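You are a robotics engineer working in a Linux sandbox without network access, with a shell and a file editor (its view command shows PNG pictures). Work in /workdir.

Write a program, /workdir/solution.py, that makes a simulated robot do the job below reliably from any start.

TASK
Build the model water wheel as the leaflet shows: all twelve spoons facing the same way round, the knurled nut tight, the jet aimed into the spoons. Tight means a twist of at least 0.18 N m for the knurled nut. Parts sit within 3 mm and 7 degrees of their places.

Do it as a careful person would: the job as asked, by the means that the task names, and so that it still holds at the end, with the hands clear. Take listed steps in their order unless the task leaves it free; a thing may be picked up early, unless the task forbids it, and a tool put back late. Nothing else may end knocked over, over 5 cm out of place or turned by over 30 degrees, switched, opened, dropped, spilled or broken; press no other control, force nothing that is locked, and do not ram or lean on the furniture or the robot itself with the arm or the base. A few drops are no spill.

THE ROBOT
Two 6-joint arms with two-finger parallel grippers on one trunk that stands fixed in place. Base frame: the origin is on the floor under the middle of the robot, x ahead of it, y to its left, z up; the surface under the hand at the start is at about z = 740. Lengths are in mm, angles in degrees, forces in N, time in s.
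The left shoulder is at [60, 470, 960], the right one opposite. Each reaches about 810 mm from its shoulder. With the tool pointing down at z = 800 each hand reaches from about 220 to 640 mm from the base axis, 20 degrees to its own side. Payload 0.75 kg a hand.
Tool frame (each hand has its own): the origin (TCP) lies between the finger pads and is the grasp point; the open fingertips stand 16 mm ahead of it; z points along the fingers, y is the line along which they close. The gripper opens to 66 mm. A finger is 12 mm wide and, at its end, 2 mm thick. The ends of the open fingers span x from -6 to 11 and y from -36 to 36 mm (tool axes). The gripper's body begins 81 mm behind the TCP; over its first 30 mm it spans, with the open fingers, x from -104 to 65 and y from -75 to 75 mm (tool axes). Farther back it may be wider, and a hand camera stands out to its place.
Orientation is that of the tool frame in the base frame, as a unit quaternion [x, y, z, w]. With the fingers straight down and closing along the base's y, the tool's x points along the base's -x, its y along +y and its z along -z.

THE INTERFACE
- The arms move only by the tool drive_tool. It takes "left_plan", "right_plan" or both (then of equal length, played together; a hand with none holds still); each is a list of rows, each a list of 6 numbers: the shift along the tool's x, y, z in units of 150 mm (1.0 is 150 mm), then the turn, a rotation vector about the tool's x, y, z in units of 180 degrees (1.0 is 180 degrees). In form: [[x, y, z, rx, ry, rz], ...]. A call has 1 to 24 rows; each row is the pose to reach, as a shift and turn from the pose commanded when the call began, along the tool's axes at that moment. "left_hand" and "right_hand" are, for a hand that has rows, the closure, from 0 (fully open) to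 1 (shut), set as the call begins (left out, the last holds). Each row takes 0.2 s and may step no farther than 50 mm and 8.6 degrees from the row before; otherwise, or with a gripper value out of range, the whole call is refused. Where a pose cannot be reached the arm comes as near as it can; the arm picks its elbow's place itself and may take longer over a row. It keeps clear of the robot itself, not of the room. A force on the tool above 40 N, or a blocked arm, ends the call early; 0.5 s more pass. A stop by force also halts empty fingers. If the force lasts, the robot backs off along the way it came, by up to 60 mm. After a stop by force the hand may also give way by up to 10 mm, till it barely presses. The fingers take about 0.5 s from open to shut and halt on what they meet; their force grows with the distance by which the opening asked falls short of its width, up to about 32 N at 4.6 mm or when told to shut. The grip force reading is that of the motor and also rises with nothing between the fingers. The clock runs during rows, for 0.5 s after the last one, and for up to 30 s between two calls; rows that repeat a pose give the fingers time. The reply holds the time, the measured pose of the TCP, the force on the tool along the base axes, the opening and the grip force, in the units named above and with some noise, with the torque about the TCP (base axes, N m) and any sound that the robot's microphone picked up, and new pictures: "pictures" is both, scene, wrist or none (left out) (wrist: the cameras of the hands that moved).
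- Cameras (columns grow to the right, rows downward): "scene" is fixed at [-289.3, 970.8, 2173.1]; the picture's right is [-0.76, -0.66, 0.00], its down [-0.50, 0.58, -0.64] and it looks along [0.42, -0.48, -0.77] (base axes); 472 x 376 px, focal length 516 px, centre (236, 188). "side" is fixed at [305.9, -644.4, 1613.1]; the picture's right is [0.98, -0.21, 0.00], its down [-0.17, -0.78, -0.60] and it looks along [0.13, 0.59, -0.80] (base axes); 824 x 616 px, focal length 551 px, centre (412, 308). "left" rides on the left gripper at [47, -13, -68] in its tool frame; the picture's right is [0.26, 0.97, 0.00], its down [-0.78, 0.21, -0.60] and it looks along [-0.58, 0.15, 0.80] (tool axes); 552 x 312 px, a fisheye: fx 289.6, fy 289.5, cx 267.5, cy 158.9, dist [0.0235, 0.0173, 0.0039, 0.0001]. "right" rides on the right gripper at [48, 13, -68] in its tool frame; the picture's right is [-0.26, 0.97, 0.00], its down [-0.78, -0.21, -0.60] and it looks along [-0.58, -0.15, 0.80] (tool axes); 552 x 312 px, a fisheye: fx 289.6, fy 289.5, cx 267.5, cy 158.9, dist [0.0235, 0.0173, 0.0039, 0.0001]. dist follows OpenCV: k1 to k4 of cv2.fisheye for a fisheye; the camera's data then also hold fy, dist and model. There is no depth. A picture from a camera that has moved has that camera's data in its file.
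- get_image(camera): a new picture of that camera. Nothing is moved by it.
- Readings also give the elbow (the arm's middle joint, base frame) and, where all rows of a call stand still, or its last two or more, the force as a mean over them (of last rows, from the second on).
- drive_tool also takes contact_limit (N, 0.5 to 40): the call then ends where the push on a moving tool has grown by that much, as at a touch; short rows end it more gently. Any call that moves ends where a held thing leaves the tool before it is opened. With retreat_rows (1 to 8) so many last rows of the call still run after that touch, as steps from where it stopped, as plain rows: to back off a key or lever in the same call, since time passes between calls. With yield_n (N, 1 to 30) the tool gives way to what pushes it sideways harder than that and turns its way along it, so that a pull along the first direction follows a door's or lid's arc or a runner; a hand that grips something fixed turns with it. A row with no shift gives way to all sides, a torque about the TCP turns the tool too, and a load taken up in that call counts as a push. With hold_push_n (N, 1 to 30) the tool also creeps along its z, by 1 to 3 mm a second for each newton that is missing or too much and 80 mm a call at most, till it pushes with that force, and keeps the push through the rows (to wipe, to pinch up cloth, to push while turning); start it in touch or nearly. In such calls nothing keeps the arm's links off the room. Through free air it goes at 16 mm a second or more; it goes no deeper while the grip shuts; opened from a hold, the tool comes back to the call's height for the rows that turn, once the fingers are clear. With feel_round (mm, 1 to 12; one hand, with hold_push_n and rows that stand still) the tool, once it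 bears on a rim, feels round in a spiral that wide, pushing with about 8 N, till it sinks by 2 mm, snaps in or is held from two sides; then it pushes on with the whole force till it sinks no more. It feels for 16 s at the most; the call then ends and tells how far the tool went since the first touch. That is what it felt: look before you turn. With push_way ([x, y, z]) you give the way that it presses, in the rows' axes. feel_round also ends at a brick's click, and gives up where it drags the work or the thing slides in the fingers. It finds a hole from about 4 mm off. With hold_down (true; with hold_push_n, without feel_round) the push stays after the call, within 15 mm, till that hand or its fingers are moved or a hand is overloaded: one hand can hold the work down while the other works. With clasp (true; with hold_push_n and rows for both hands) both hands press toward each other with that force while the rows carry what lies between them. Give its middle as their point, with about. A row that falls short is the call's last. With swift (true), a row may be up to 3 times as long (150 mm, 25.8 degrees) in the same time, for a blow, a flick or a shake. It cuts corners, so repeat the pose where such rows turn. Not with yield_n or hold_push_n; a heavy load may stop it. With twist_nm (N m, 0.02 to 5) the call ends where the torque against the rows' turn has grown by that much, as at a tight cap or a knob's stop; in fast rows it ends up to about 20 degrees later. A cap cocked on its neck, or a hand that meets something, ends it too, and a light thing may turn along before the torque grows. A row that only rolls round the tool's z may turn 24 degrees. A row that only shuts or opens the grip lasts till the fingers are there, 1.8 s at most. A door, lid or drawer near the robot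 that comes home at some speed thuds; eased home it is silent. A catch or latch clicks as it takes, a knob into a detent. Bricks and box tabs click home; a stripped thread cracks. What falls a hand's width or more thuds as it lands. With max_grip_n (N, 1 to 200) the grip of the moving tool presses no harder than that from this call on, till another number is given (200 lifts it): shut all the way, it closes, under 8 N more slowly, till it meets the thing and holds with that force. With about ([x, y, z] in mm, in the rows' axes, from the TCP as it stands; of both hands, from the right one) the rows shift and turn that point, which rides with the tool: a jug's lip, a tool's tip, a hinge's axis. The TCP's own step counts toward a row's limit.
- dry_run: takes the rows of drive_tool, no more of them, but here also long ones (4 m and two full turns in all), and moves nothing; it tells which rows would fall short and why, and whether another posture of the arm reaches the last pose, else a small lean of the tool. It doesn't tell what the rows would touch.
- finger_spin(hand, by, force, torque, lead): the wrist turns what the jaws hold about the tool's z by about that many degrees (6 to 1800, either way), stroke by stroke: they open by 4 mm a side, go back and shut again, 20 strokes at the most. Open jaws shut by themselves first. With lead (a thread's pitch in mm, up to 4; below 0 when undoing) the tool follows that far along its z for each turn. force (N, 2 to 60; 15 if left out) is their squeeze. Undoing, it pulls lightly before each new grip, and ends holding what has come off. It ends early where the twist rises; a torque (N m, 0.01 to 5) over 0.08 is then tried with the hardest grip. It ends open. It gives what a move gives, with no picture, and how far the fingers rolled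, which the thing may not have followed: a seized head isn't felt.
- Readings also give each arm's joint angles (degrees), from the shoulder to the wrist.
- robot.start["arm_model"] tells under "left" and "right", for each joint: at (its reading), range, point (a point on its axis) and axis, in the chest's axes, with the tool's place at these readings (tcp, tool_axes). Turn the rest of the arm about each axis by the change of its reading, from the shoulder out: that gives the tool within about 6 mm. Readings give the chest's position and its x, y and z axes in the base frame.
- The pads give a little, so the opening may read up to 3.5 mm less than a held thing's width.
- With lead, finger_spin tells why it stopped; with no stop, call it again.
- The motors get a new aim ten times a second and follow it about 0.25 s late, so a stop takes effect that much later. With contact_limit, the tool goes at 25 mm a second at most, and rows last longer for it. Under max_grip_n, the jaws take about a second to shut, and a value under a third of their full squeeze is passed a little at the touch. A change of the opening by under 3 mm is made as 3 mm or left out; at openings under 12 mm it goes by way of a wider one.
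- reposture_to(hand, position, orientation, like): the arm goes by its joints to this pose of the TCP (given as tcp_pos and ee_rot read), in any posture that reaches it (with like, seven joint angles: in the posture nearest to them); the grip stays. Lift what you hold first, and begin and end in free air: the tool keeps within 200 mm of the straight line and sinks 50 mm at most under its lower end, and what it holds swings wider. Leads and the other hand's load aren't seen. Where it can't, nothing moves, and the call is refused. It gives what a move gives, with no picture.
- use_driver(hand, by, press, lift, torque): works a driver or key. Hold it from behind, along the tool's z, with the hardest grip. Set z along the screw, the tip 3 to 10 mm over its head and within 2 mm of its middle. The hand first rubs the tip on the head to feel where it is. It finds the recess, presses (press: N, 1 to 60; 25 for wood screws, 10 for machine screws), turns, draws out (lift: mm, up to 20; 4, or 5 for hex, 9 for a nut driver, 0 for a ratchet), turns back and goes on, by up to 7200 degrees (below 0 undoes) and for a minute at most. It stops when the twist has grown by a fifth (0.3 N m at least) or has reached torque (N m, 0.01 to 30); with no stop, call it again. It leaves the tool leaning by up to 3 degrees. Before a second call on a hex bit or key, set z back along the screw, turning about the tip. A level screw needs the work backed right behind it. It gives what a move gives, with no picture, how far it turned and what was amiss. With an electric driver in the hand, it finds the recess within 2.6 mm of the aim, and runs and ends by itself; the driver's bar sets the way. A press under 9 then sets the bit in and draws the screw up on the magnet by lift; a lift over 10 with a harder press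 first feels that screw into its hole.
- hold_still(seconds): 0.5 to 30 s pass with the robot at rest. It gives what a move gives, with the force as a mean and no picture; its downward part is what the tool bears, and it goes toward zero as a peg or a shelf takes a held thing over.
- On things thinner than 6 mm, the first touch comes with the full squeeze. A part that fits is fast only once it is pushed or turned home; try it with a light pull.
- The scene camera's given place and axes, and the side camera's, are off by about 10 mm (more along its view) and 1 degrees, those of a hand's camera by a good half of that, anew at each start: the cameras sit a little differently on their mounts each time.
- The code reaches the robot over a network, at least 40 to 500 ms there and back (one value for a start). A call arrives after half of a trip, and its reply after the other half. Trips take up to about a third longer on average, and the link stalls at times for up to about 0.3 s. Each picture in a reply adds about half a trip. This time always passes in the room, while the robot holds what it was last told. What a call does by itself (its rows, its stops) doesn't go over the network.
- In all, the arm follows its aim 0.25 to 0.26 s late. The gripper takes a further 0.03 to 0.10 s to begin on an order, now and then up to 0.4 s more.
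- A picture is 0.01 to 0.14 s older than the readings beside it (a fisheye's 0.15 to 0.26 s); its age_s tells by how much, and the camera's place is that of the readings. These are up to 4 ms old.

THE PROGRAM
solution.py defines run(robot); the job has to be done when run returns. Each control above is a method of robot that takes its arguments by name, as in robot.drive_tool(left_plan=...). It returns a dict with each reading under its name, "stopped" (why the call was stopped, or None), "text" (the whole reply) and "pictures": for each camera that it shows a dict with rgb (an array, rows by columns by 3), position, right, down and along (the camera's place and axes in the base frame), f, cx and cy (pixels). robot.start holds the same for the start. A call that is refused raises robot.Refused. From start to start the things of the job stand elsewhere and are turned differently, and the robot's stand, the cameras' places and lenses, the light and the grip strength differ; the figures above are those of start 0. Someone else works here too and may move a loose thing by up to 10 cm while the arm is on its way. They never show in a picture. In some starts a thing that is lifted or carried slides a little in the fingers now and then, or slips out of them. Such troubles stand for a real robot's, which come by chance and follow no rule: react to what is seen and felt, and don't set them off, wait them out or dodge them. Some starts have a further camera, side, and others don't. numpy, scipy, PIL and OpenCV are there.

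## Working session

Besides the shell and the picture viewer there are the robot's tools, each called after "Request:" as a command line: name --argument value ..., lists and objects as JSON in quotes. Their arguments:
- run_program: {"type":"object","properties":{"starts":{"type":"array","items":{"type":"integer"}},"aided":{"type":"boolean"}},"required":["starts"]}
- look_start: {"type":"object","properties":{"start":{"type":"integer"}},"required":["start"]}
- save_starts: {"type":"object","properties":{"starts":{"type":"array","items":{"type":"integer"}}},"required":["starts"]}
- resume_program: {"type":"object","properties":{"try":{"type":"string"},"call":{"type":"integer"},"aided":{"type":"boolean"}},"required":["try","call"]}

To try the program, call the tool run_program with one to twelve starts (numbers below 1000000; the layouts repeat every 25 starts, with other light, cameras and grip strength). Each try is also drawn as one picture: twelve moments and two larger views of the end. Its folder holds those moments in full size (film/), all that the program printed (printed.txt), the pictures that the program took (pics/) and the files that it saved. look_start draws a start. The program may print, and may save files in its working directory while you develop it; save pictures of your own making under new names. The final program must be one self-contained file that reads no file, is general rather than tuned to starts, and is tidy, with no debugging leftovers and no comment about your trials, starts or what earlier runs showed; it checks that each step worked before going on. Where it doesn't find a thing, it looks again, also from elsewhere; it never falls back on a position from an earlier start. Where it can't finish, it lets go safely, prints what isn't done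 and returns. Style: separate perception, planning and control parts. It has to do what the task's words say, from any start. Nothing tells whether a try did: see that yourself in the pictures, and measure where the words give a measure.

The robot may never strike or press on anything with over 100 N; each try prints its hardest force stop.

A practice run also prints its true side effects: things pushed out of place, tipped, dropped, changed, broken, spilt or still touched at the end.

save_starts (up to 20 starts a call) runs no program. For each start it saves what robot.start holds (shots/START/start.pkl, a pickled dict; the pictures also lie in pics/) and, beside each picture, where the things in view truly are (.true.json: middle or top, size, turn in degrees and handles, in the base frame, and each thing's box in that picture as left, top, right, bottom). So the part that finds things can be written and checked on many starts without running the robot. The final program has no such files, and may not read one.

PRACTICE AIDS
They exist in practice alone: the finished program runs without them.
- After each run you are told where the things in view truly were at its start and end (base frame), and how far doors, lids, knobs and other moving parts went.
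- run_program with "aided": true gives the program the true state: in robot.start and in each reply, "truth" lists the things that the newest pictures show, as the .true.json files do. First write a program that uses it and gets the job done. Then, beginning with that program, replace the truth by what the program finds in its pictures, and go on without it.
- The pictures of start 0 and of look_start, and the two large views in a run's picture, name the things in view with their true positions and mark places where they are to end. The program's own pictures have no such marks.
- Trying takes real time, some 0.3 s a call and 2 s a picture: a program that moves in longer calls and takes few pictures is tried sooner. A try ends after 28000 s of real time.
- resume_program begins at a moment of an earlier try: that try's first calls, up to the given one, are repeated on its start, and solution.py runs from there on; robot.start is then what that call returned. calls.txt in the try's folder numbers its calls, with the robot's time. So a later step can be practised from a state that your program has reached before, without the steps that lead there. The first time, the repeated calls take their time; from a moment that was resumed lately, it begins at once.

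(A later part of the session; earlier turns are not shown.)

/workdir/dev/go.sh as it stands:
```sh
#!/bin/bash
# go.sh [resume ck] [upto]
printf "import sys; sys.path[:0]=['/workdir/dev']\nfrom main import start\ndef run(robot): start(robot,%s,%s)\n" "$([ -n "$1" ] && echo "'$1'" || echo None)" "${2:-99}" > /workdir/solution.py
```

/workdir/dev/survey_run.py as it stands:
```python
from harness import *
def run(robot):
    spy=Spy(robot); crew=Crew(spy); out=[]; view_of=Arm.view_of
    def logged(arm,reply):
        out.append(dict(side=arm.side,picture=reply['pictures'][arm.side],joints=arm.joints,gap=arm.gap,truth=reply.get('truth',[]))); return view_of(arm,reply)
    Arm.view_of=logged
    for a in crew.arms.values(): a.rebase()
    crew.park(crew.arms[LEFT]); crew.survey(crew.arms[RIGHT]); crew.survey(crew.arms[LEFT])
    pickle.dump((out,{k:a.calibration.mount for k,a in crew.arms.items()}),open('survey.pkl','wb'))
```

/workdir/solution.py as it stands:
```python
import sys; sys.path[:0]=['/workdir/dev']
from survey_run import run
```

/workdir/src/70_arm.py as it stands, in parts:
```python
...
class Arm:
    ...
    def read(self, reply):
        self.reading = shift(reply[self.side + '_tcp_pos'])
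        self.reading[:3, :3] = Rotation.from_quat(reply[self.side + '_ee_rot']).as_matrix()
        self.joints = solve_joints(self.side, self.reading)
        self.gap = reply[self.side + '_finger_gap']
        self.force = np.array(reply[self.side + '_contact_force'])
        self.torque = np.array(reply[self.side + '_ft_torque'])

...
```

```bash
cd /workdir; cat dev/main.py dev/lib.py dev/t9.py dev/t7.py dev/t8.py dev/m.py dev/ed.py dev/fake.py; ls v | head -50
```

```text
"""dev runner: the real Job with logging, snapshots, checkpoints. RESUME='run_dir/ck_x.pkl' resumes."""
from lib import *
import lib, copyreg, traceback, resource
def _shape(name,k): return [v for v in vars(lib).values() if isinstance(v,Shape) and v.name==name][k]
def _red(sh):
    same=[v for v in vars(lib).values() if isinstance(v,Shape) and v.name==sh.name]; return _shape,(sh.name,[id(v) for v in same].index(id(sh)))
copyreg.pickle(Shape,_red)
View.__getstate__=lambda s:{**s.__dict__,'tensors':{},'rgb':None,'free':None}
View.__copy__=lambda s:(lambda v:(v.__dict__.update(s.__dict__),v)[1])(View.__new__(View))
from t9 import wdesc
class Spy:
    def __init__(s,r): s.r=r; s.start=r.start; s.n=0; s.last=r.start; s.seen=None
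    def __getstate__(s): return {'n':s.n}
    def __setstate__(s,d): s.__dict__.update(d)
    def __getattr__(s,name):
        if name.startswith('__') or name=='r': raise AttributeError(name)
        if name=='Refused': return s.r.Refused
        def f(**k):
            rep=getattr(s.r,name)(**k); s.n+=1; s.last=rep; s.seen=rep.get('truth') or s.seen
            for w in ('thud','crack','click'):
                if w in rep['text']: log('SOUND',w)
            return rep
        return f
S=[None]
def log(*a):
    with open('log.txt','a') as f: print(S[0].n if S[0] else 0,*[np.round(x,1) if isinstance(x,np.ndarray) else f'{x:.2f}' if isinstance(x,float) else x for x in a],file=f)
def patch(owner,name):
    def deco(f):
        old=getattr(owner,name); setattr(owner,name,lambda *a,**k:f(old,*a,**k))
    return deco
def caller(skip=('<lambda>','_')):
    return [f.name for f in traceback.extract_stack()[:-1] if '/src/' in f.filename][-1]
@patch(Arm,'view_of')
def _(old,s,reply):
    v=old(s,reply); v.n=S[0].n; return v
@patch(lib,'refit')
def _(old,views,thing,sd,others,guesses=(),pivot=None,**k):
    t=time.process_time(); f=old(views,thing,sd,others,guesses,pivot,**k); tag=caller().replace('refit_','')
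    st=np.r_[f.centre-thing.centre,step_between(thing.pose,f.pose)[3:]]
    log(' ',tag,thing.shape.name,views[-1].calibration.side[0],len(views),'m',float(f.merit),st,f'{time.process_time()-t:.1f}s')
    if not(tag=='sits' and glob.glob(f'o{S[0].n:04d}_sits*')): cv2.imwrite(f'o{S[0].n:04d}_{tag}_{thing.shape.name}.jpg',overlay(views[-1],f.pieces(),1.5,[o for o in others if o is not thing]),[1,80])
    with open('refits.pkl','ab') as o: pickle.dump((S[0].n,tag,views,thing,sd,list(others),pivot,f),o)
    return f
@patch(Planner,'way')
def _(old,s,shape,*a,**k):
    t=time.process_time(); w=old(s,shape,*a,**k); log('  way',caller()[4:],wdesc(shape,w),f'{time.process_time()-t:.1f}s'); return w
@patch(Crew,'shut')
def _(old,s,arm,grip,*a):
    try: old(s,arm,grip,*a)
    finally: log('  shut',arm.side[0],'gap',float(arm.gap),'of',grip.width)
@patch(Crew,'reach')
def _(old,s,arm,goal):
    try: old(s,arm,goal)
    finally: log('  reach',step_between(arm.pose,goal))
@patch(Crew,'lower')
def _(old,s,arm,goal,entry):
    follow=arm.follow; out=[]
    def f(aims,*a,**k):
        r=follow(aims,*a,**k); d=apply(inverse(goal),(arm.pose@arm.load.pose)[:3,3]); out.append(('o' if len(aims)>12 else '')+f'{d[0]:.1f},{d[1]:.1f},{(arm.pose@arm.load.pose-goal)[2,3]:.1f}'); return r
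    arm.follow=f
    try: return old(s,arm,goal,entry)
    finally: del arm.follow; log('  lower',' '.join(out))
@patch(Crew,'turn_wheel')
def _(old,s,hub,angle): log('  turn_wheel',angle); return old(s,hub,angle)
@patch(Crew,'put_down')
def _(old,s,arm): log('  put_down'); return old(s,arm)
@patch(Arm,'twist_about')
def _(old,s,p):
    t=old(s,p); TW.append(f'{t*100:.0f}'); return t
TW=[]
@patch(Job,'check_nut')
def _(old,s,*a):
    g=old(s,*a); log('  nut gap',float(g),'twists',' '.join(TW)); TW.clear(); return g
@patch(lib,'find')
def _(old,views,shape,*a,**k):
    t=time.process_time(); f=old(views,shape,*a,**k); log('  find',shape.name,' '.join(f'{x.merit:.2f}' for x in f),f[0].centre if len(f)==1 else '',f'{time.process_time()-t:.0f}s'); return f
@patch(Job,'choose')
def _(old,s,shape):
    part,way=old(s,shape); log('  chose',shape.name,part.centre); return part,way
@patch(Job,'recover')
def _(old,s,trouble):
    log('TROUBLE',trouble); 
    if S[0].seen: pickle.dump(S[0].seen,open(f'truth{S[0].n}.pkl','wb'))
    return old(s,trouble)
def start(robot,resume=None,upto=99,first=None):
    if resume:
        job,spy,index=pickle.load(open('/workdir/runs/'+resume,'rb')); spy.r=robot; spy.start=spy.last=robot.start; spy.seen=None
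    else: spy=Spy(robot); job=Job(spy); index=0
    S[0]=spy; steps=job.steps(); t0=time.time()
    for k,(name,step) in list(enumerate(steps))[index:upto]:
        log('STEP',k,name); ok=job.persist(name,step)
        if not ok: log('FAILED',name); print('NOT DONE',name); job.persist(*steps[-1]); break
        pickle.dump((job,spy,k+1),open(f'ck_{k+1}.pkl','wb'))
    log('END',f'cpu {time.process_time():.0f}s wall {time.time()-t0:.0f}s mem {resource.getrusage(0).ru_maxrss//1024}MB')
import sys,glob,pickle,time,json,os
sys.path[:0]=['/workdir/dev','/workdir']
for _f in sorted(glob.glob('/workdir/src/*.py')): exec(compile(open(_f).read(),_f,'exec'))
from mont import montage
np.set_printoptions(suppress=True,linewidth=200,precision=2)
def load_survey(s):
    f=sorted(glob.glob(f'/workdir/runs/*_start{s}/survey.pkl'))[-1]; out,mounts=pickle.load(open(f,'rb'))
    C={k:Calibration(k,m) for k,m in mounts.items()}
    V=[View(o['picture'],C[o['side']],o['joints'],o['gap']) for o in out]
    return V,C,out
def bright(rgb,g=0.75): return (255*(rgb[...,::-1]/255.)**g).astype(np.uint8)
def overlay(v,things,scale=2,others=()):
    im=cv2.resize(bright(v.rgb),None,fx=scale,fy=scale,interpolation=cv2.INTER_CUBIC)
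    for t in things:
        for p in trace_edges(v,t,others).pixels: cv2.circle(im,tuple(np.round(((p+0.5)*scale-0.5)*16).astype(int)),10,(255,255,0),-1,cv2.LINE_AA,4)
    return im
def closeup(v,things,P,half,size=400,others=(),draw=True):
    z=unit(P-v.place); x=unit(np.cross(v.pose[:3,1],z)); y=np.cross(z,x); g=np.linspace(-half,half,size)
    m=v.pixels(P+g[None,:,None]*x+g[:,None,None]*y).astype(np.float32)
    im=bright(cv2.remap(v.rgb,m,None,cv2.INTER_LANCZOS4))
    for t in things if draw else ():
        d=trace_edges(v,t,others).points-v.place; d=d*(np.linalg.norm(P-v.place)/(d@z))[:,None]
        for p in (np.c_[d@x,d@y]+half)/(2*half)*(size-1): cv2.circle(im,tuple(np.round(p*16).astype(int)),12,(255,255,0),-1,cv2.LINE_AA,4)
    return im
def mosaic(V,z=750,step=1.5,xr=(200,760),yr=(-620,620)):
    x,y=np.meshgrid(np.arange(xr[1],xr[0],-step),np.arange(yr[1],yr[0],-step),indexing='ij'); P=np.stack([x,y,0*x+z],-1); acc=0;n=0
    for v in V:
        px=v.pixels(P); d=P-v.place; w=v.shows(px)*(-unit(d)[...,2])**6; acc=acc+sample(v.rgb,px)*w[...,None]; n=n+w
    return bright(acc/(n[...,None]+1e-9))
def load_cal(s):
    V,C,out=load_survey(s); e,P=pickle.load(open(f'/workdir/v/cal{s}.pkl','rb'))
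    for k in C: C[k].errors,C[k].wood=e[k]
    for v in V: v.locate()
    W=[Thing(a,p) for a,p in zip((RACK,TRAY,STAND),P)]
    T={}
    for o in out:
        for t in o['truth']: T[(t['name'],tuple(t['centre'])) if 'spoon' in t['name'] else t['name']]=t
    return V,C,W,T
SH={k.name:k for k in(RACK,TRAY,STAND,*LOOKS)}
from lib import *
def gdesc(shape,g):
    tip=apply(g.pose,PINCH); z=g.pose[:3,2]
    if shape is SPOON:
        face=abs(g.pose[1,1])>.7
        return f"{'F' if face else 'E'}{'-+'[int(z[2 if face else 1]>0)]}x{tip[0]:.0f}l{np.degrees(np.arcsin(z[0])):.0f}c{'rb'[int(g.pose[0,0]>0)]}"
    return f"w{g.width:.0f}l{angle_between(z,-UP):.0f}"
def wdesc(shape,w): return 'NONE' if w is None else f'{w.cost:.1f} '+' > '.join(h.side[0].upper()+':'+gdesc(shape,h.grip) for h in w.holds)
if __name__=='__main__':
  for s in map(int,sys.argv[1:]):
    V,C,W,T=load_cal(s); K=[Thing(SH[n],p) for n,p in pickle.load(open(f'/workdir/v/things{s}.pkl','rb'))]
    sc=Scene(); sc.furnish(*K[:3]); sc.things+=K[3:]; P=Planner(sc,C); stand=K[2]; out=[]; t=time.time(); passes=0
    for sh in (WASHER,HUB,SPOON,COVER,NUT,PULLEY,NOZZLE):
        seat=seat_of(sh); base=sc.all(seat.base)[0]; goals=base.pose@seat.poses
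        while sc.loose(sh):
            order=P.in_turn(sc.loose(sh)); w=None
            for part in order:
                w=P.way_from_table(part,goals)
                if w: break
            if w is None: part=sc.loose(sh)[0]
            if w is None or len(w.holds)>(2 if sh is SPOON else 1) or w.cost>(17 if sh is SPOON else 9): out.append(f'{sh.name}{"" if w else part.centre.round()} '+wdesc(sh,w)+('' if order else ' nopick'))
            passes+=len(w.holds)-1 if w else 0
            part.pose=goals[len(sc.seated(sh))]; part.base=base
            if sh is NUT:
                T=P.tightenings(part); out.append('tight '+' '.join(f'{x[0].side[0]}{np.ptp(x[0].headings)}/{x[0].cost:.0f}' for x in T))
            if sh is HUB:
                part.pose=goals[0]; T=[P.stroke(sd,SLEEVE_GRIPS,part.pose,K[:3],150) for sd in C]; out.append('turn '+' '.join(f'{x.side[0]}{np.ptp(x.headings)}' for x in T if x))
    print(s,f'{time.time()-t:.0f}s p{passes}','; '.join(out),flush=True)
from lib import *
for s in map(int,sys.argv[1:]):
    V,C,W,T=load_cal(s); sc=Scene(); sc.furnish(*W); line=f'{s}:'; t=time.time()
    for shape in LOOKS:
        f=find(V,shape,sc,12 if shape is SPOON else 1); sc.things+=f
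        line+=f' {shape.name[:3]} '+' '.join(f'{x.merit*100:.0f}' for x in (f if shape is not SPOON else f[-4:]))+(f' n={len(f)}' if shape is SPOON else '')
    S=np.array([k.centre for k in sc.all(SPOON)]); Q=np.array([t['centre'] for key,t in T.items() if 'spoon' in t['name']])
    near=lambda off: (Q+off)[:,None]-S[None]; off=np.zeros(3)
    for _ in range(3): D=near(off); off-=np.median(D[np.arange(len(Q)),np.linalg.norm(D,axis=2).argmin(1)],0)
    print(line,np.round(sorted(np.linalg.norm(near(off),axis=2).min(1))[-2:],1),f'{time.time()-t:.0f}s',flush=True)
    pickle.dump([(k.shape.name,k.pose) for k in sc.things],open(f'/workdir/v/things{s}.pkl','wb'))
from lib import *
ims=[]; side=sys.argv[2]
for s in map(int,sys.argv[1].split(',')):
    V,C,W,T=load_cal(s); K=[Thing(SH[n],p) for n,p in pickle.load(open(f'/workdir/v/things{s}.pkl','rb'))]
    step=0.9; c=W[side=='r'].place; xr=(c[0]-220,c[0]+220); yr=(c[1]-230,c[1]+230)
    im=mosaic(V,757,step,xr,yr).copy()
    for t in K:
        if t.shape in LOOKS:
            ids,_=t.shape.edges(apply(inverse(t.pose),t.centre+2000*UP))
            for p in apply(t.pose,t.shape.points[ids]): cv2.circle(im,(int((yr[1]-p[1])/step),int((xr[1]-p[0])/step)),0,(255,255,0),-1)
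    cv2.putText(im,str(s),(3,14),0,.5,(0,0,255),1); ims.append(im[:488,:510])
ims+=[0*ims[0]]*(-len(ims)%3)
cv2.imwrite('/workdir/v/a.png',np.vstack([np.hstack(ims[k:k+3]) for k in range(0,len(ims),3)]))
import sys,glob,cv2,numpy as np
# usage: m.py run pattern[,pattern] cols width
fs=sorted(sum([glob.glob(f'/workdir/runs/{sys.argv[1]}*/{p}') for p in sys.argv[2].split(',')],[])); cols=int(sys.argv[3]); w=int(sys.argv[4]); ims=[]
for f in fs:
    im=cv2.imread(f); im=cv2.resize(im,(w,int(w*im.shape[0]/im.shape[1])),interpolation=cv2.INTER_AREA); cv2.putText(im,f.split('/')[-1][:-4],(3,14),0,.5,(0,0,255),1); ims.append(im)
h=max(i.shape[0] for i in ims); ims=[np.pad(i,((0,h-i.shape[0]),(0,0),(0,0))) for i in ims]; ims+=[0*ims[0]]*(-len(ims)%cols)
cv2.imwrite('/workdir/v/a.png',np.vstack([np.hstack(ims[k:k+cols]) for k in range(0,len(ims),cols)]))
def sub(f,a,b,n=1):
    f='/workdir/'+f; s=open(f).read(); assert s.count(a)>=1,(f,a); assert n==0 or s.count(a)==1,('many',f,a); open(f,'w').write(s.replace(a,b))
def cut(f,a,b,new):
    """replace from the start of a up to the start of b (None: the end)"""
    f='/workdir/'+f; s=open(f).read(); i=s.index(a); j=len(s) if b is None else s.index(b,i+1); open(f,'w').write(s[:i]+new+s[j:])
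"""A crude stand-in for the robot, to catch coding slips before a real try: perfect arm, grey pictures."""
from harness import *
class Fake:
    def __init__(s,crew):
        s.crew=crew; s.cmd={k:a.command.copy() for k,a in crew.arms.items()}; s.pose={k:a.reading.copy() for k,a in crew.arms.items()}; s.gap={k:a.gap for k,a in crew.arms.items()}
        v=crew.views[0]; s.pic=dict(rgb=np.full((312,552,3),100,np.uint8),f=v.focal[0],fy=v.focal[1],cx=v.middle[0],cy=v.middle[1],dist=v.lens); s.start=s.rep()
    def rep(s):
        r=dict(stopped=None,text='',clock=0,pictures={k:s.pic for k in('left','right','side')})
        for k,p in s.pose.items(): r.update({k+'_tcp_pos':p[:3,3],k+'_ee_rot':Rotation.from_matrix(p[:3,:3]).as_quat(),k+'_finger_gap':s.gap[k],k+'_contact_force':[0,0,0],k+'_ft_torque':[0,0,0],k+'_gripper_force':0})
        return r
    def drive_tool(s,**k):
        for side in s.cmd:
            if side+'_plan' in k:
                s.cmd[side]=s.cmd[side]@nudge(np.array(k[side+'_plan'][-1])*ROW_UNITS); q=solve_joints(side,s.cmd[side])
                s.pose[side]=tool_pose(side,q+s.crew.arms[side].band(q)[0]); s.gap[side]=66*(1-k[side+'_hand'])
        return s.rep()
    def get_image(s,camera): return dict(pictures={camera:s.pic})
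    def __getattr__(s,n): return lambda **k: s.rep()
if __name__=='__main__':
    import importlib,harness; os.makedirs('/tmp/fake',exist_ok=True); os.chdir('/tmp/fake'); real=harness.load
    def fload(path,robot=None):
        obj,spy=real(path); f=Fake(obj[0] if isinstance(obj,tuple) else getattr(obj,'crew',obj)); spy.r=f; spy.start=spy.last=f.start; spy.seen=None; return obj,spy
    harness.load=fload; importlib.import_module(sys.argv[1]).run(None)
a.png
b.png
cal0.pkl
cal1.pkl
cal10.pkl
cal11.pkl
cal12.pkl
cal13.pkl
cal14.pkl
cal15.pkl
cal16.pkl
cal17.pkl
cal18.pkl
cal19.pkl
cal2.pkl
cal20.pkl
cal21.pkl
cal22.pkl
cal23.pkl
cal24.pkl
cal3.pkl
cal4.pkl
cal5.pkl
cal6.pkl
cal7.pkl
cal8.pkl
cal9.pkl
g0.png
g12.png
g18.png
g24.png
g6.png
rough0.pkl
rough1.pkl
rough10.pkl
rough11.pkl
rough12.pkl
rough2.pkl
rough3.pkl
rough4.pkl
rough5.pkl
rough6.pkl
rough7.pkl
rough8.pkl
rough9.pkl
things0.pkl
things1.pkl
things10.pkl
things11.pkl
things12.pkl
```

View /workdir/start0/pics/000_side.png

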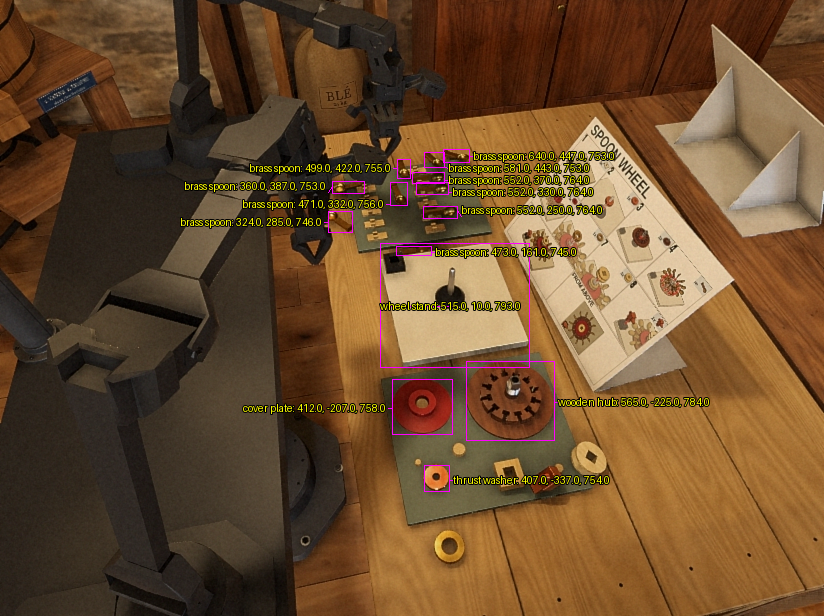

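```bash
cd /workdir; export OMP_NUM_THREADS=1 OPENBLAS_NUM_THREADS=1; pip list 2>/dev/null | grep -i -E "flake|lint|ruff"; python3 - <<'E'
import ast,glob,builtins
src='\n'.join(open(f).read() for f in sorted(glob.glob('src/*.py')))
t=ast.parse(src)
defs=set(dir(builtins))
for n in ast.walk(t):
    if isinstance(n,(ast.FunctionDef,ast.ClassDef)): defs.add(n.name)
    if isinstance(n,ast.Name) and isinstance(n.ctx,ast.Store): defs.add(n.id)
    if isinstance(n,ast.arg): defs.add(n.arg)
    if isinstance(n,ast.alias): defs.add(n.asname or n.name)
    if isinstance(n,ast.ExceptHandler) and n.name: defs.add(n.name)
print({n.id for n in ast.walk(t) if isinstance(n,ast.Name)}-defs)
E
bash dev/go.sh; cat solution.py; ls runs | tail -30
```

```text
set()
import sys; sys.path[:0]=['/workdir/dev']
from main import start
def run(robot): start(robot,None,99)
009_start7
009_start8
009_start9
010_start2
010_start7
011_start7
012_start7
013_start7
014_start7
015_start7
016_start7
017_start13
017_start18
017_start2
017_start7
018_start7
019_start7
020_start7
021_start13
021_start14
021_start15
021_start16
021_start17
021_start18
021_start19
021_start20
021_start21
021_start22
021_start23
021_start24
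```

Request:
run_program --starts '[2,4,6,18]' --aided true

```text
start 2: the program ran to its end; ended at 2015 s after 688 calls; force stops 0; side effects: sw spoon10 is still touched; picture: runs/022_start2/film.png
truly, at the start (base frame, mm): wheel stand middle [465.0, -40.0, 793.0], turned -90.0 degrees; brass spoon middle [354.0, 385.0, 754.0], turned 112.0 degrees; brass spoon middle [372.0, 320.0, 764.0], turned 0.0 degrees; brass spoon middle [372.0, 280.0, 764.0], turned 0.0 degrees; brass spoon middle [372.0, 240.0, 764.0], turned 0.0 degrees; brass spoon middle [372.0, 200.0, 764.0], turned 0.0 degrees; brass spoon middle [404.0, 138.0, 754.0], turned 52.0 degrees; brass spoon middle [502.0, 360.0, 764.0], turned 0.0 degrees; brass spoon middle [502.0, 320.0, 764.0], turned 0.0 degrees; brass spoon middle [277.0, 326.0, 746.0], turned 93.0 degrees; brass spoon middle [281.0, 164.0, 746.0], turned 111.0 degrees; brass spoon middle [507.0, 398.0, 750.0], turned -179.0 degrees; brass spoon middle [502.0, 160.0, 764.0], turned 0.0 degrees; thrust washer middle [310.0, -358.0, 754.0], turned 16.0 degrees; wooden hub middle [508.0, -280.0, 784.0], turned -88.0 degrees; cover plate middle [355.0, -267.0, 758.0], turned -88.0 degrees
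truly, at the end (base frame, mm): wheel stand middle [465.0, -40.0, 793.0], turned -90.0 degrees; brass spoon middle [463.0, 33.0, 796.0], turned 91.0 degrees; brass spoon middle [530.0, -75.0, 796.0], turned -29.0 degrees; brass spoon middle [504.0, -102.0, 796.0], turned -59.0 degrees; brass spoon middle [538.0, -38.0, 796.0], turned 1.0 degrees; brass spoon middle [467.0, -113.0, 796.0], turned -89.0 degrees; brass spoon middle [401.0, -5.0, 796.0], turned 151.0 degrees; brass spoon middle [404.0, -79.0, 796.0], turned -149.0 degrees; brass spoon middle [431.0, -104.0, 796.0], turned -119.0 degrees; brass spoon middle [500.0, 24.0, 796.0], turned 61.0 degrees; brass spoon middle [427.0, 22.0, 796.0], turned 121.0 degrees; brass spoon middle [416.0, -49.0, 828.0], turned -177.0 degrees; brass spoon middle [527.0, -1.0, 796.0], turned 33.0 degrees; thrust washer middle [466.0, -40.0, 778.0], turned 100.0 degrees; wooden hub middle [465.0, -40.0, 816.0], turned 61.0 degrees; cover plate middle [355.0, -267.0, 758.0], turned -88.0 degrees
fit spoon 4: the spoon does not go into its place
fit spoon 7: the spoon has slid in the hand
fit spoon 11: the spoon is not in its place
fit spoon 11: the spoon is not where it was
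fit spoon 12: the right arm finds no place to look from
fit spoon 12: the hands cannot get at the spoon
fit spoon 12: the hands cannot get at the spoon
fit spoon 12: the hands cannot get at the spoon
fit spoon 12: the spoon has slid in the hand
fit spoon 12: the spoon has slid in the hand
fit spoon 12: the spoon does not go into its place
fit spoon 12: the left arm finds no free way
fit spoon 12: the left arm finds no free way
fit spoon 12: the left arm finds no free way
NOT DONE fit spoon 12
take the hands away: the left arm finds no free way
take the hands away: the left arm finds no free way
take the hands away: the left arm finds no free way
take the hands away: the left arm finds no free way
take the hands away: the left arm finds no free way
take the hands away: the left arm finds no free way
take the hands away: the left arm finds no free way
take the hands away: the left arm finds no free way
take the hands away: the left arm finds no free way
take the hands away: the left arm finds no free way

start 4: the program ran to its end; ended at 2208 s after 704 calls; force stops 0; side effects: none; picture: runs/022_start4/film.png
truly, at the start (base frame, mm): wheel stand middle [415.0, -90.0, 793.0], turned -90.0 degrees; brass spoon middle [302.0, 364.0, 746.0], turned 20.0 degrees; brass spoon middle [234.0, 272.0, 745.0], turned -92.0 degrees; brass spoon middle [315.0, 233.0, 764.0], turned 1.0 degrees; brass spoon middle [393.0, 73.0, 753.0], turned 152.0 degrees; brass spoon middle [316.0, 152.0, 764.0], turned -1.0 degrees; brass spoon middle [366.0, 199.0, 756.0], turned 80.0 degrees; brass spoon middle [449.0, 325.0, 762.0], turned -177.0 degrees; brass spoon middle [368.0, 290.0, 756.0], turned -14.0 degrees; brass spoon middle [511.0, 318.0,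 756.0], turned 73.0 degrees; brass spoon middle [447.0, 189.0, 764.0], turned -1.0 degrees; brass spoon middle [446.0, 149.0, 764.0], turned -1.0 degrees; brass spoon middle [465.0, 355.0, 746.0], turned -173.0 degrees; thrust washer middle [285.0, -509.0, 751.0], turned -12.0 degrees; wooden hub middle [468.0, -333.0, 784.0], turned -92.0 degrees; cover plate middle [315.0, -311.0, 758.0], turned -92.0 degrees
truly, at the end (base frame, mm): wheel stand middle [415.0, -90.0, 793.0], turned -90.0 degrees; brass spoon middle [465.0, -143.0, 796.0], turned -47.0 degrees; brass spoon middle [234.0, 272.0, 745.0], turned -92.0 degrees; brass spoon middle [468.0, -40.0, 796.0], turned 43.0 degrees; brass spoon middle [442.0, -371.0, 756.0], turned 4.0 degrees; brass spoon middle [436.0, -20.0, 796.0], turned 73.0 degrees; brass spoon middle [432.0, -161.0, 796.0], turned -77.0 degrees; brass spoon middle [485.0, -111.0, 796.0], turned -17.0 degrees; brass spoon middle [344.0, -105.0, 796.0], turned -168.0 degrees; brass spoon middle [362.0, -139.0, 796.0], turned -137.0 degrees; brass spoon middle [486.0, -73.0, 796.0], turned 13.0 degrees; brass spoon middle [345.0, -68.0, 796.0], turned 161.0 degrees; brass spoon middle [394.0, -159.0, 796.0], turned -107.0 degrees; thrust washer middle [415.0, -90.0, 778.0], turned 100.0 degrees; wooden hub middle [415.0, -89.0, 816.0], turned -167.0 degrees; cover plate middle [315.0, -311.0, 758.0], turned -92.0 degrees
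fit spoon 6: the spoon has slid in the hand
fit spoon 6: the spoon has slid in the hand
fit spoon 7: the spoon has to be taken anew
fit spoon 7: the spoon has slid in the hand
fit spoon 7: the spoon has slid in the hand
fit spoon 7: the spoon has slid in the hand
fit spoon 8: the spoon does not go into its place
fit spoon 9: the spoon is not where it was
fit spoon 11: the spoon does not go into its place
fit spoon 11: the spoon does not go into its place
fit spoon 11: the spoon does not go into its place
fit spoon 11: the spoon does not go into its place
fit spoon 11: the spoon does not go into its place
fit spoon 11: the spoon does not go into its place
fit spoon 11: the spoon does not go into its place
fit spoon 11: the hub is not where it was
fit spoon 11: the hub is not where it was
fit spoon 11: the hub is not where it was
NOT DONE fit spoon 11
take the hands away: the right arm finds no free way

start 6: the program ran to its end; ended at 2005 s after 704 calls; force stops 0; side effects: none; picture: runs/022_start6/film.png
truly, at the start (base frame, mm): wheel stand middle [525.0, 3.0, 793.0], turned -98.0 degrees; brass spoon middle [422.0, 410.0, 764.0], turned 0.0 degrees; brass spoon middle [422.0, 370.0, 764.0], turned 0.0 degrees; brass spoon middle [497.0, 354.0, 756.0], turned -90.0 degrees; brass spoon middle [497.0, 448.0, 751.0], turned 145.0 degrees; brass spoon middle [422.0, 250.0, 764.0], turned 0.0 degrees; brass spoon middle [422.0, 210.0, 764.0], turned 0.0 degrees; brass spoon middle [587.0, 493.0, 746.0], turned -2.0 degrees; brass spoon middle [552.0, 370.0, 764.0], turned 0.0 degrees; brass spoon middle [404.0, 490.0, 746.0], turned -10.0 degrees; brass spoon middle [337.0, 329.0, 745.0], turned -98.0 degrees; brass spoon middle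 [552.0, 250.0, 764.0], turned 0.0 degrees; brass spoon middle [552.0, 210.0, 764.0], turned 0.0 degrees; thrust washer middle [440.0, -249.0, 754.0], turned -97.0 degrees; wooden hub middle [570.0, -245.0, 784.0], turned -90.0 degrees; cover plate middle [392.0, -430.0, 756.0], turned 89.0 degrees
truly, at the end (base frame, mm): wheel stand middle [525.0, 3.0, 793.0], turned -98.0 degrees; brass spoon middle [541.0, -68.0, 796.0], turned -78.0 degrees; brass spoon middle [594.0, -19.0, 796.0], turned -18.0 degrees; brass spoon middle [503.0, -66.0, 796.0], turned -108.0 degrees; brass spoon middle [454.0, -12.0, 796.0], turned -169.0 degrees; brass spoon middle [574.0, -51.0, 796.0], turned -48.0 degrees; brass spoon middle [596.0, 19.0, 796.0], turned 12.0 degrees; brass spoon middle [455.0, 25.0, 796.0], turned 162.0 degrees; brass spoon middle [547.0, 73.0, 796.0], turned 72.0 degrees; brass spoon middle [471.0, -46.0, 796.0], turned -138.0 degrees; brass spoon middle [508.0, 74.0, 796.0], turned 103.0 degrees; brass spoon middle [579.0, 52.0, 796.0], turned 42.0 degrees; brass spoon middle [475.0, 57.0, 796.0], turned 132.0 degrees; wooden hub middle [525.0, 3.0, 816.0], turned 162.0 degrees; cover plate middle [435.0, -502.0, 748.0], turned -71.0 degrees; belt pulley middle [715.0, -337.0, 749.0], turned -73.0 degrees
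fit the hub: the hub has slid in the hand
fit the hub: the hub has to be taken anew
fit spoon 9: the spoon has slid in the hand
fit spoon 10: the spoon has slid in the hand
fit the cover: the hub is not where it was
fit the cover: the hub is not where it was
fit the cover: the hub is not where it was
fit the cover: the hub is not where it was
fit the cover: the hub is not where it was
fit the cover: the hub is not where it was
fit the cover: the hub is not where it was
fit the cover: the hub is not where it was
fit the cover: the hub is not where it was
fit the cover: the hub is not where it was
NOT DONE fit the cover

start 18: the program ran to its end; ended at 1897 s after 690 calls; force stops 0; side effects: none; picture: runs/022_start18/film.png
truly, at the start (base frame, mm): wheel stand middle [515.0, -6.0, 793.0], turned -89.0 degrees; brass spoon middle [340.0, 307.0, 745.0], turned -90.0 degrees; brass spoon middle [422.0, 370.0, 764.0], turned 0.0 degrees; brass spoon middle [405.0, 487.0, 746.0], turned 47.0 degrees; brass spoon middle [422.0, 290.0, 764.0], turned 0.0 degrees; brass spoon middle [422.0, 250.0, 764.0], turned 0.0 degrees; brass spoon middle [422.0, 210.0, 764.0], turned 0.0 degrees; brass spoon middle [587.0, 408.0, 756.0], turned 163.0 degrees; brass spoon middle [341.0, 453.0, 746.0], turned -95.0 degrees; brass spoon middle [498.0, 338.0, 756.0], turned -88.0 degrees; brass spoon middle [489.0, 439.0, 753.0], turned 113.0 degrees; brass spoon middle [552.0, 250.0, 764.0], turned 0.0 degrees; brass spoon middle [552.0, 210.0, 764.0], turned 0.0 degrees; thrust washer middle [367.0, -388.0, 754.0], turned -16.0 degrees; wooden hub middle [570.0, -245.0, 784.0], turned -90.0 degrees; cover plate middle [417.0, -228.0, 758.0], turned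 -90.0 degrees
truly, at the end (base frame, mm): wheel stand middle [515.0, -6.0, 793.0], turned -89.0 degrees; brass spoon middle [340.0, 307.0, 745.0], turned -90.0 degrees; brass spoon middle [468.0, 50.0, 796.0], turned 130.0 degrees; brass spoon middle [587.0, 6.0, 796.0], turned 10.0 degrees; brass spoon middle [447.0, 19.0, 796.0], turned 160.0 degrees; brass spoon middle [503.0, 66.0, 796.0], turned 100.0 degrees; brass spoon middle [459.0, -53.0, 796.0], turned -140.0 degrees; brass spoon middle [527.0, -271.0, 756.0], turned 67.0 degrees; brass spoon middle [443.0, -19.0, 796.0], turned -170.0 degrees; brass spoon middle [540.0, 62.0, 796.0], turned 70.0 degrees; brass spoon middle [562.0, -62.0, 796.0], turned -50.0 degrees; brass spoon middle [490.0, -75.0, 796.0], turned -110.0 degrees; brass spoon middle [584.0, -31.0, 796.0], turned -20.0 degrees; thrust washer middle [516.0, -6.0, 778.0], turned 105.0 degrees; wooden hub middle [515.0, -6.0, 816.0], turned -20.0 degrees; cover plate middle [417.0, -228.0, 758.0], turned -90.0 degrees
fit spoon 5: the right hand cannot make out the spoon
fit spoon 5: the right hand cannot make out the spoon
fit spoon 5: the right hand cannot make out the spoon
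fit spoon 5: the right hand cannot make out the spoon
fit spoon 5: the right hand cannot make out the spoon
fit spoon 5: the right hand cannot make out the spoon
fit spoon 5: the right hand cannot make out the spoon
fit spoon 5: something is in the way of the right hand
fit spoon 5: the spoon has slid in the hand
fit spoon 9: the spoon is not in its place
fit spoon 9: the spoon is not where it was
fit spoon 11: the spoon does not go into its place
fit spoon 11: the spoon does not go into its place
fit spoon 11: the spoon does not go into its place
fit spoon 11: the hub is not where it was
fit spoon 11: the spoon has to be taken anew
fit spoon 11: the left arm cannot reach that
fit spoon 11: the hands cannot get at the spoon
fit spoon 11: the hands cannot get at the spoon
fit spoon 11: the hands cannot get at the spoon
fit spoon 11: the hands cannot get at the spoon
NOT DONE fit spoon 11
```

```bash
cd /workdir; tail -1 runs/022_start*/log.txt; sed -n 1,150p runs/022_start6/log.txt
```

```text
0 STEP 0 find the parts
43   find hub 0.95 [ 567.8 -243.6  784.3] 3s
43   find cover 1.13 [ 389.3 -428.6  756.1] 2s
43   find washer 1.05 [ 437.8 -247.2  752.9] 1s
43   find nozzle 0.96 [ 471.4 -390.3  773.6] 6s
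43   find pulley 0.83 [ 714.  -336.1  749.3] 4s
43   find spoon 0.90 0.89 0.89 0.87 0.86 0.86 0.84 0.82 0.79 0.79 0.77 0.76  10s
43   find nut 1.01 [ 670.7 -448.3  747.1] 2s
43 STEP 1 fit the washer
43   way from_table 11.7 R:w40l0 > L:w40l150 1.0s
43   chose washer [ 437.8 -247.2  752.9]
46   base stand l 2 m 1.06 [ 0.1  0.3  0.4 -0.1 -0.2  0. ] 0.1s
50   loose washer r 2 m 1.11 [ 0.4  0.   0.1 -0.1  1.3  0.1] 0.1s
50   way from_table 9.3 R:w40l30 0.9s
52   loose washer r 3 m 1.13 [-0.3  0.1  0.9 -1.   0.2  0.4] 0.1s
55   reach [-0.8  0.   0.  -0.  -0.  -0. ]
56   shut r gap 36.30 of 40
57   held washer r 1 m 1.17 [ 0.2  1.1 -0.2  0.6  0.1  0.1] 0.0s
57   way from_hand 1.6 R:w40l29 0.0s
59   held washer r 1 m 1.13 [ 1.1  0.9 -0.5  0.5 -0.2 -0. ] 0.0s
59   base stand r 1 m 1.08 [-0.4  1.3  0.1  0.1  0.  -0.4] 0.0s
60   held washer r 1 m 1.09 [ 1.3  1.1 -0.7  0.9 -0.6 -0.2] 0.0s
60   base stand r 2 m 1.11 [ 0.3 -0.2  0.1  0.1  0.   0.2] 0.1s
72   lower 0.5,0.9,73.7 0.6,1.2,69.1 0.2,0.6,57.6 0.5,0.6,49.3 0.4,0.6,41.4 0.9,0.5,37.4 0.3,0.3,28.7 0.6,1.6,23.4 0.2,0.7,13.3 0.2,1.3,8.6 o1.2,1.5,4.8 0.6,1.9,-0.9
74   sits washer r 1 m 1.23 [ 0.9  0.3 -0.6 -2.  -0.3 -0. ] 0.0s
74 STEP 2 fit the hub
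74   way from_table 3.3 R:w24l30 0.0s
74   chose hub [ 567.8 -243.6  784.3]
78   base stand r 2 m 1.09 [ 1.   0.7  0.6  0.3 -0.1  0.1] 0.1s
80   loose hub r 2 m 0.98 [ 0.8 -0.1  0.6  0.3  0.   0. ] 0.1s
80   way from_table 3.3 R:w24l30 0.0s
83   loose hub r 3 m 0.91 [-0.1  0.2 -0.1 -0.3  0.1  0.3] 0.1s
85   reach [ 0.1  0.1 -0.7 -0.1  0.4  0.4]
86   shut r gap 23.20 of 23.60
87   held hub r 1 m 1.00 [-1.1  0.4  0.2 -0.  -0.5 -0.6] 0.0s
87   way from_hand 1.2 R:w24l30 0.0s
90   held hub r 1 m 0.62 [  2.2   4.    0.9 -12.1 -32.9   0.3] 0.8s
90 TROUBLE the hub has slid in the hand
92   held hub r 1 m 0.64 [ 0.  0. -0.  0. -0.  0.] 0.9s
92   way from_hand NONE 0.9s
92   put_down
107 TROUBLE the hub has to be taken anew
109   way from_table 3.2 R:w24l30 0.0s
109   chose hub [ 510.7 -539.6  775.6]
113   base stand r 2 m 1.10 [-1.  -1.6 -0.7 -0.1 -0.   0.1] 0.1s
116   loose hub r 2 m 0.79 [ 0.6 -0.9 -0.9  2.3 -4.6  1.8] 0.1s
116   way from_table 3.3 R:w24l30 0.0s
118   loose hub r 3 m 1.00 [-0.   0.   0.  -0.1  0.2  8.1] 0.1s
122   reach [ 0.5  0.3  1.1 -0.1  0.1  0. ]
123   shut r gap 22.80 of 23.60
124   held hub r 1 m 0.70 [ 0.2 -0.4 -0.8 -0.1  0.  -1.3] 0.6s
124   way from_hand 1.1 R:w24l30 0.0s
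126   held hub r 1 m 0.74 [ 0.2  0.4 -1.1  0.1  0.1 -2.1] 0.8s
126   base stand r 3 m 1.07 [-0.  -0.  -0.  -0.1  0.   0.2] 0.1s
127   held hub r 1 m 0.72 [ 0.1  0.3 -0.8  0.2  0.2  0.6] 0.7s
127   base stand r 4 m 1.06 [ 0.1  0.1 -0.  -0.1  0.  -0.1] 0.1s
137   lower -0.4,-0.9,64.1 -0.1,0.7,59.7 -1.8,0.3,48.8 -1.0,0.3,44.4 -0.8,-0.0,32.9 -0.7,0.2,25.5 -0.4,-0.5,19.5 -0.9,0.0,9.5 -0.1,-0.3,5.2 0.2,-0.1,0.1
139   sits hub r 1 m 0.76 [ 0.8  0.6 -0.1  0.1 -0.   0.7] 0.0s
139 STEP 3 fit spoon 1
139   way from_table 2.0 L:F-x31l-15cr 0.0s
139   chose spoon [417.9 251.2 764.6]
144   base hub l 2 m 0.98 [ -0.4  -1.4  -0.4   0.   -0.1 -21.2] 0.5s
146   loose spoon l 2 m 0.98 [-0.5  0.6 -0.7  2.2  0.5 -0.3] 0.1s
146   way from_table 2.2 L:F-x31l-15cr 0.0s
149   loose spoon l 3 m 0.95 [ 0.1 -0.1 -0.5  0.3 -0.3  0.2] 0.1s
153   reach [ 0.3  0.6  1.4 -0.2  0.  -0.2]
154   shut l gap 5.10 of 6.10
155   held spoon l 1 m 0.96 [ 0.  -0.1  0.8  0.6  0.7  0.8] 0.0s
155   way from_hand 1.5 L:F-x31l-14cr 0.0s
157   held spoon l 1 m 0.83 [ 0.   0.1  1.  -0.1  0.1  0.8] 0.0s
157   base hub l 3 m 1.02 [-0.1  0.1  0.   0.  -0.1 -0. ] 0.1s
158   held spoon l 1 m 0.81 [ 0.   0.1  1.2 -0.   0.4  1. ] 0.0s
158   base hub l 4 m 1.01 [-0.1  0.1  0.  -0.  -0.1 -0. ] 0.1s
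163   lower -0.7,-0.5,16.2 0.2,0.1,10.7 0.6,0.6,2.9 -0.3,-0.0,1.9 o-0.6,-0.6,0.6
165   sits spoon l 1 m 0.84 [ 1.5 -0.3  0.1  0.1  2.1 -0.9] 0.0s
165   sits spoon l 1 m 0.79 [-0.   0.1  0.8  0.2 -1.2 -0.5] 0.0s
165 STEP 4 fit spoon 2
165   way from_table 2.0 L:F-x31l-15cr 0.0s
165   chose spoon [418.1 371.4 764.2]
169   loose spoon l 2 m 0.94 [-0.4 -0.1 -0.2 -0.1  0.6  0.2] 0.1s
169   way from_table 2.0 L:F-x31l-15cr 0.0s
171   loose spoon l 3 m 0.94 [ 0.   0.1  0.2  0.2 -0.1  0. ] 0.1s
174   reach [-0.1  0.   0.  -0.1 -0.3  0.1]
175   shut l gap 5.10 of 6.10
176   held spoon l 1 m 0.95 [ 0.2 -0.   0.3  0.5  1.   0.5] 0.0s
176   way from_hand 1.5 L:F-x31l-14cr 0.0s
179   held spoon l 1 m 0.82 [-0.3  0.1  0.2 -0.2  0.6  0.8] 0.0s
179   base hub l 1 m 0.99 [ 0.   0.1 -0.6 -0.1 -0.  -0.1] 0.0s
180   held spoon l 1 m 0.91 [-0.3  0.2  0.4  0.2 -0.1  0.5] 0.0s
180   base hub l 2 m 1.01 [-0.  -0.4  0.  -0.  -0.  -0.2] 0.1s
184   lower -0.5,-0.2,15.1 0.1,-0.0,10.2 0.2,0.1,3.2 0.0,0.2,-0.4
186   sits spoon l 1 m 0.96 [-0.4  0.4 -1.   0.1  2.2 -0.3] 0.0s
186   sits spoon l 1 m 0.92 [ 0.1  0.1 -0.2  0.3 -1.2  0.3] 0.0s
186 STEP 5 fit spoon 3
186   way from_table 2.0 L:F-x31l-15cr 0.0s
186   chose spoon [418.  411.3 764.3]
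190   loose spoon l 2 m 0.85 [-0.3  0.1  0.2  0.1  0.2  0.1] 0.1s
190   way from_table 2.7 L:F-x31l-30cr 0.0s
192   loose spoon l 3 m 0.88 [-0.1 -0.   0.1  0.1 -0.   0.4] 0.1s
194   reach [ 0.4 -0.5  0.5  0.  -0.1  0.1]
195   shut l gap 5.10 of 6.10
196   held spoon l 1 m 0.90 [-0.3 -0.   0.4  0.8  0.4  0.1] 0.0s
196   way from_hand 1.5 L:F-x31l-30cr 0.0s
197   held spoon l 1 m 0.88 [ 0.  -0.2  0.4  0.8  0.9  0.3] 0.0s
197   base hub l 1 m 1.03 [-0.7  0.5  0.2 -0.  -0.   0.4] 0.0s
198   held spoon l 1 m 0.90 [ 0.  -0.2  0.6  0.6  0.2  0.3] 0.0s
198   base hub l 2 m 1.10 [ 0.  -0.2  0.1 -0.1 -0.1 -0. ] 0.1s
204   lower -0.5,-1.7,17.4 -1.3,-2.7,16.2 o-0.1,-1.3,12.9 o-0.3,-0.3,6.4 0.4,0.7,1.7 -0.7,-0.5,-0.2
206   sits spoon l 1 m 0.87 [ 0.5 -0.6  0.3  3.8  1.5 -1.1] 0.0s
206   sits spoon l 1 m 0.79 [-0.3  0.2  0.6 -0.1 -0.2 -0.9] 0.0s
206 STEP 6 fit spoon 4
206   way from_table 2.2 L:F-x31l-15cr 0.0s
206   chose spoon [418.  211.1 764.4]
209   loose spoon l 2 m 0.99 [-0.2 -0.2 -1.  -0.4 -0.7 -0.2] 0.1s
209   way from_table 3.2 L:F-x31l-15cr 0.0s
211   loose spoon l 3 m 0.99 [ 0.1  0.1  0.2 -0.2  0.1  0. ] 0.1s
215   reach [ 0.2  0.2  1.  -0.1  0.1 -0.2]
216   shut l gap 5.10 of 6.10
217   held spoon l 1 m 0.91 [-0.3 -0.   1.   0.6  0.6  0.6] 0.0s
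217   way from_hand 2.6 L:F-x32l-14cr 0.0s
219   held spoon l 1 m 0.96 [ 0.3 -0.   0.4 -0.6  0.4  0.8] 0.0s
219   base hub l 1 m 1.02 [ 0.3 -0.5  0.1 -0.1  0.  -0.4] 0.0s
220   held spoon l 1 m 0.95 [ 0.3 -0.   0.4  0.1  0.3  0.6] 0.0s
220   base hub l 2 m 1.04 [ 0.1  0.3 -0.  -0.1  0.1  0.2] 0.1s
224   lower 0.0,-1.2,15.3 -0.6,0.5,10.3 0.2,-0.2,0.3 -0.1,0.3,0.9
226   sits spoon l 1 m 0.94 [ 1.  -0.9 -0.9  0.2  1.7 -0.2] 0.0s
226   sits spoon l 1 m 0.91 [ 0.  -0.  -0.2  0.2 -0.8  0. ] 0.0s
226 STEP 7 fit spoon 5
226   way from_table 2.9 L:F-x31l-15cr 0.0s
226   chose spoon [548.1 371.4 764.3]
226   turn_wheel -120
229   base hub l 2 m 0.99 [-0.7  0.4  0.2 -0.3 -0.1  0.4] 0.3s
236   reach [-0.1 -1.3 -0.1  0.2 -0.1 -0. ]
237   shut l gap 23.20 of 23.60
243   base hub l 2 m 0.93 [ 0.1 -0.1 -0.6 -0.6  0.2  0.9] 0.3s
245   loose spoon l 2 m 0.99 [-0.8 -0.1  0.5 -0.   0.2  0.3] 0.1s
245   way from_table 2.8 L:F-x31l-15cr 0.0s
247   loose spoon l 3 m 0.97 [ 0.1  0.   0.1 -0.   0.1 -0.1] 0.1s
250   reach [-0.1 -0.3  0.1 -0.   0.1  0.1]
251   shut l gap 5.10 of 6.10
252   held spoon l 1 m 1.06 [ 0.7 -0.   0.1  0.3  1.6  0.4] 0.0s
252   way from_hand 1.4 L:F-x31l-13cr 0.0s
255   held spoon l 1 m 0.86 [-0.9  0.5  0.6 -0.4 -0.6  0.6] 0.0s
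255   base hub l 3 m 1.02 [-0.   0.1  0.4 -0.2  0.1  0.1] 0.1s
256   held spoon l 1 m 0.96 [-0.9  0.5  0.9 -0.6 -0.7  0.8] 0.0s
256   base hub l 4 m 1.03 [ 0.2  0.1 -0.  -0.2  0.   0. ] 0.2s
260   lower 0.4,-0.3,14.1 -0.1,0.2,9.3 -0.1,0.1,2.9 -0.8,0.5,-0.2
262   sits spoon l 1 m 0.99 [ 0.  -0.6 -0.9  0.4  1.1 -0.4] 0.0s
262   sits spoon l 1 m 0.96 [ 0.   0.1 -0.3  0.7 -0.4  0.5] 0.0s
262 STEP 8 fit spoon 6tail: option used in invalid context -- 1
```

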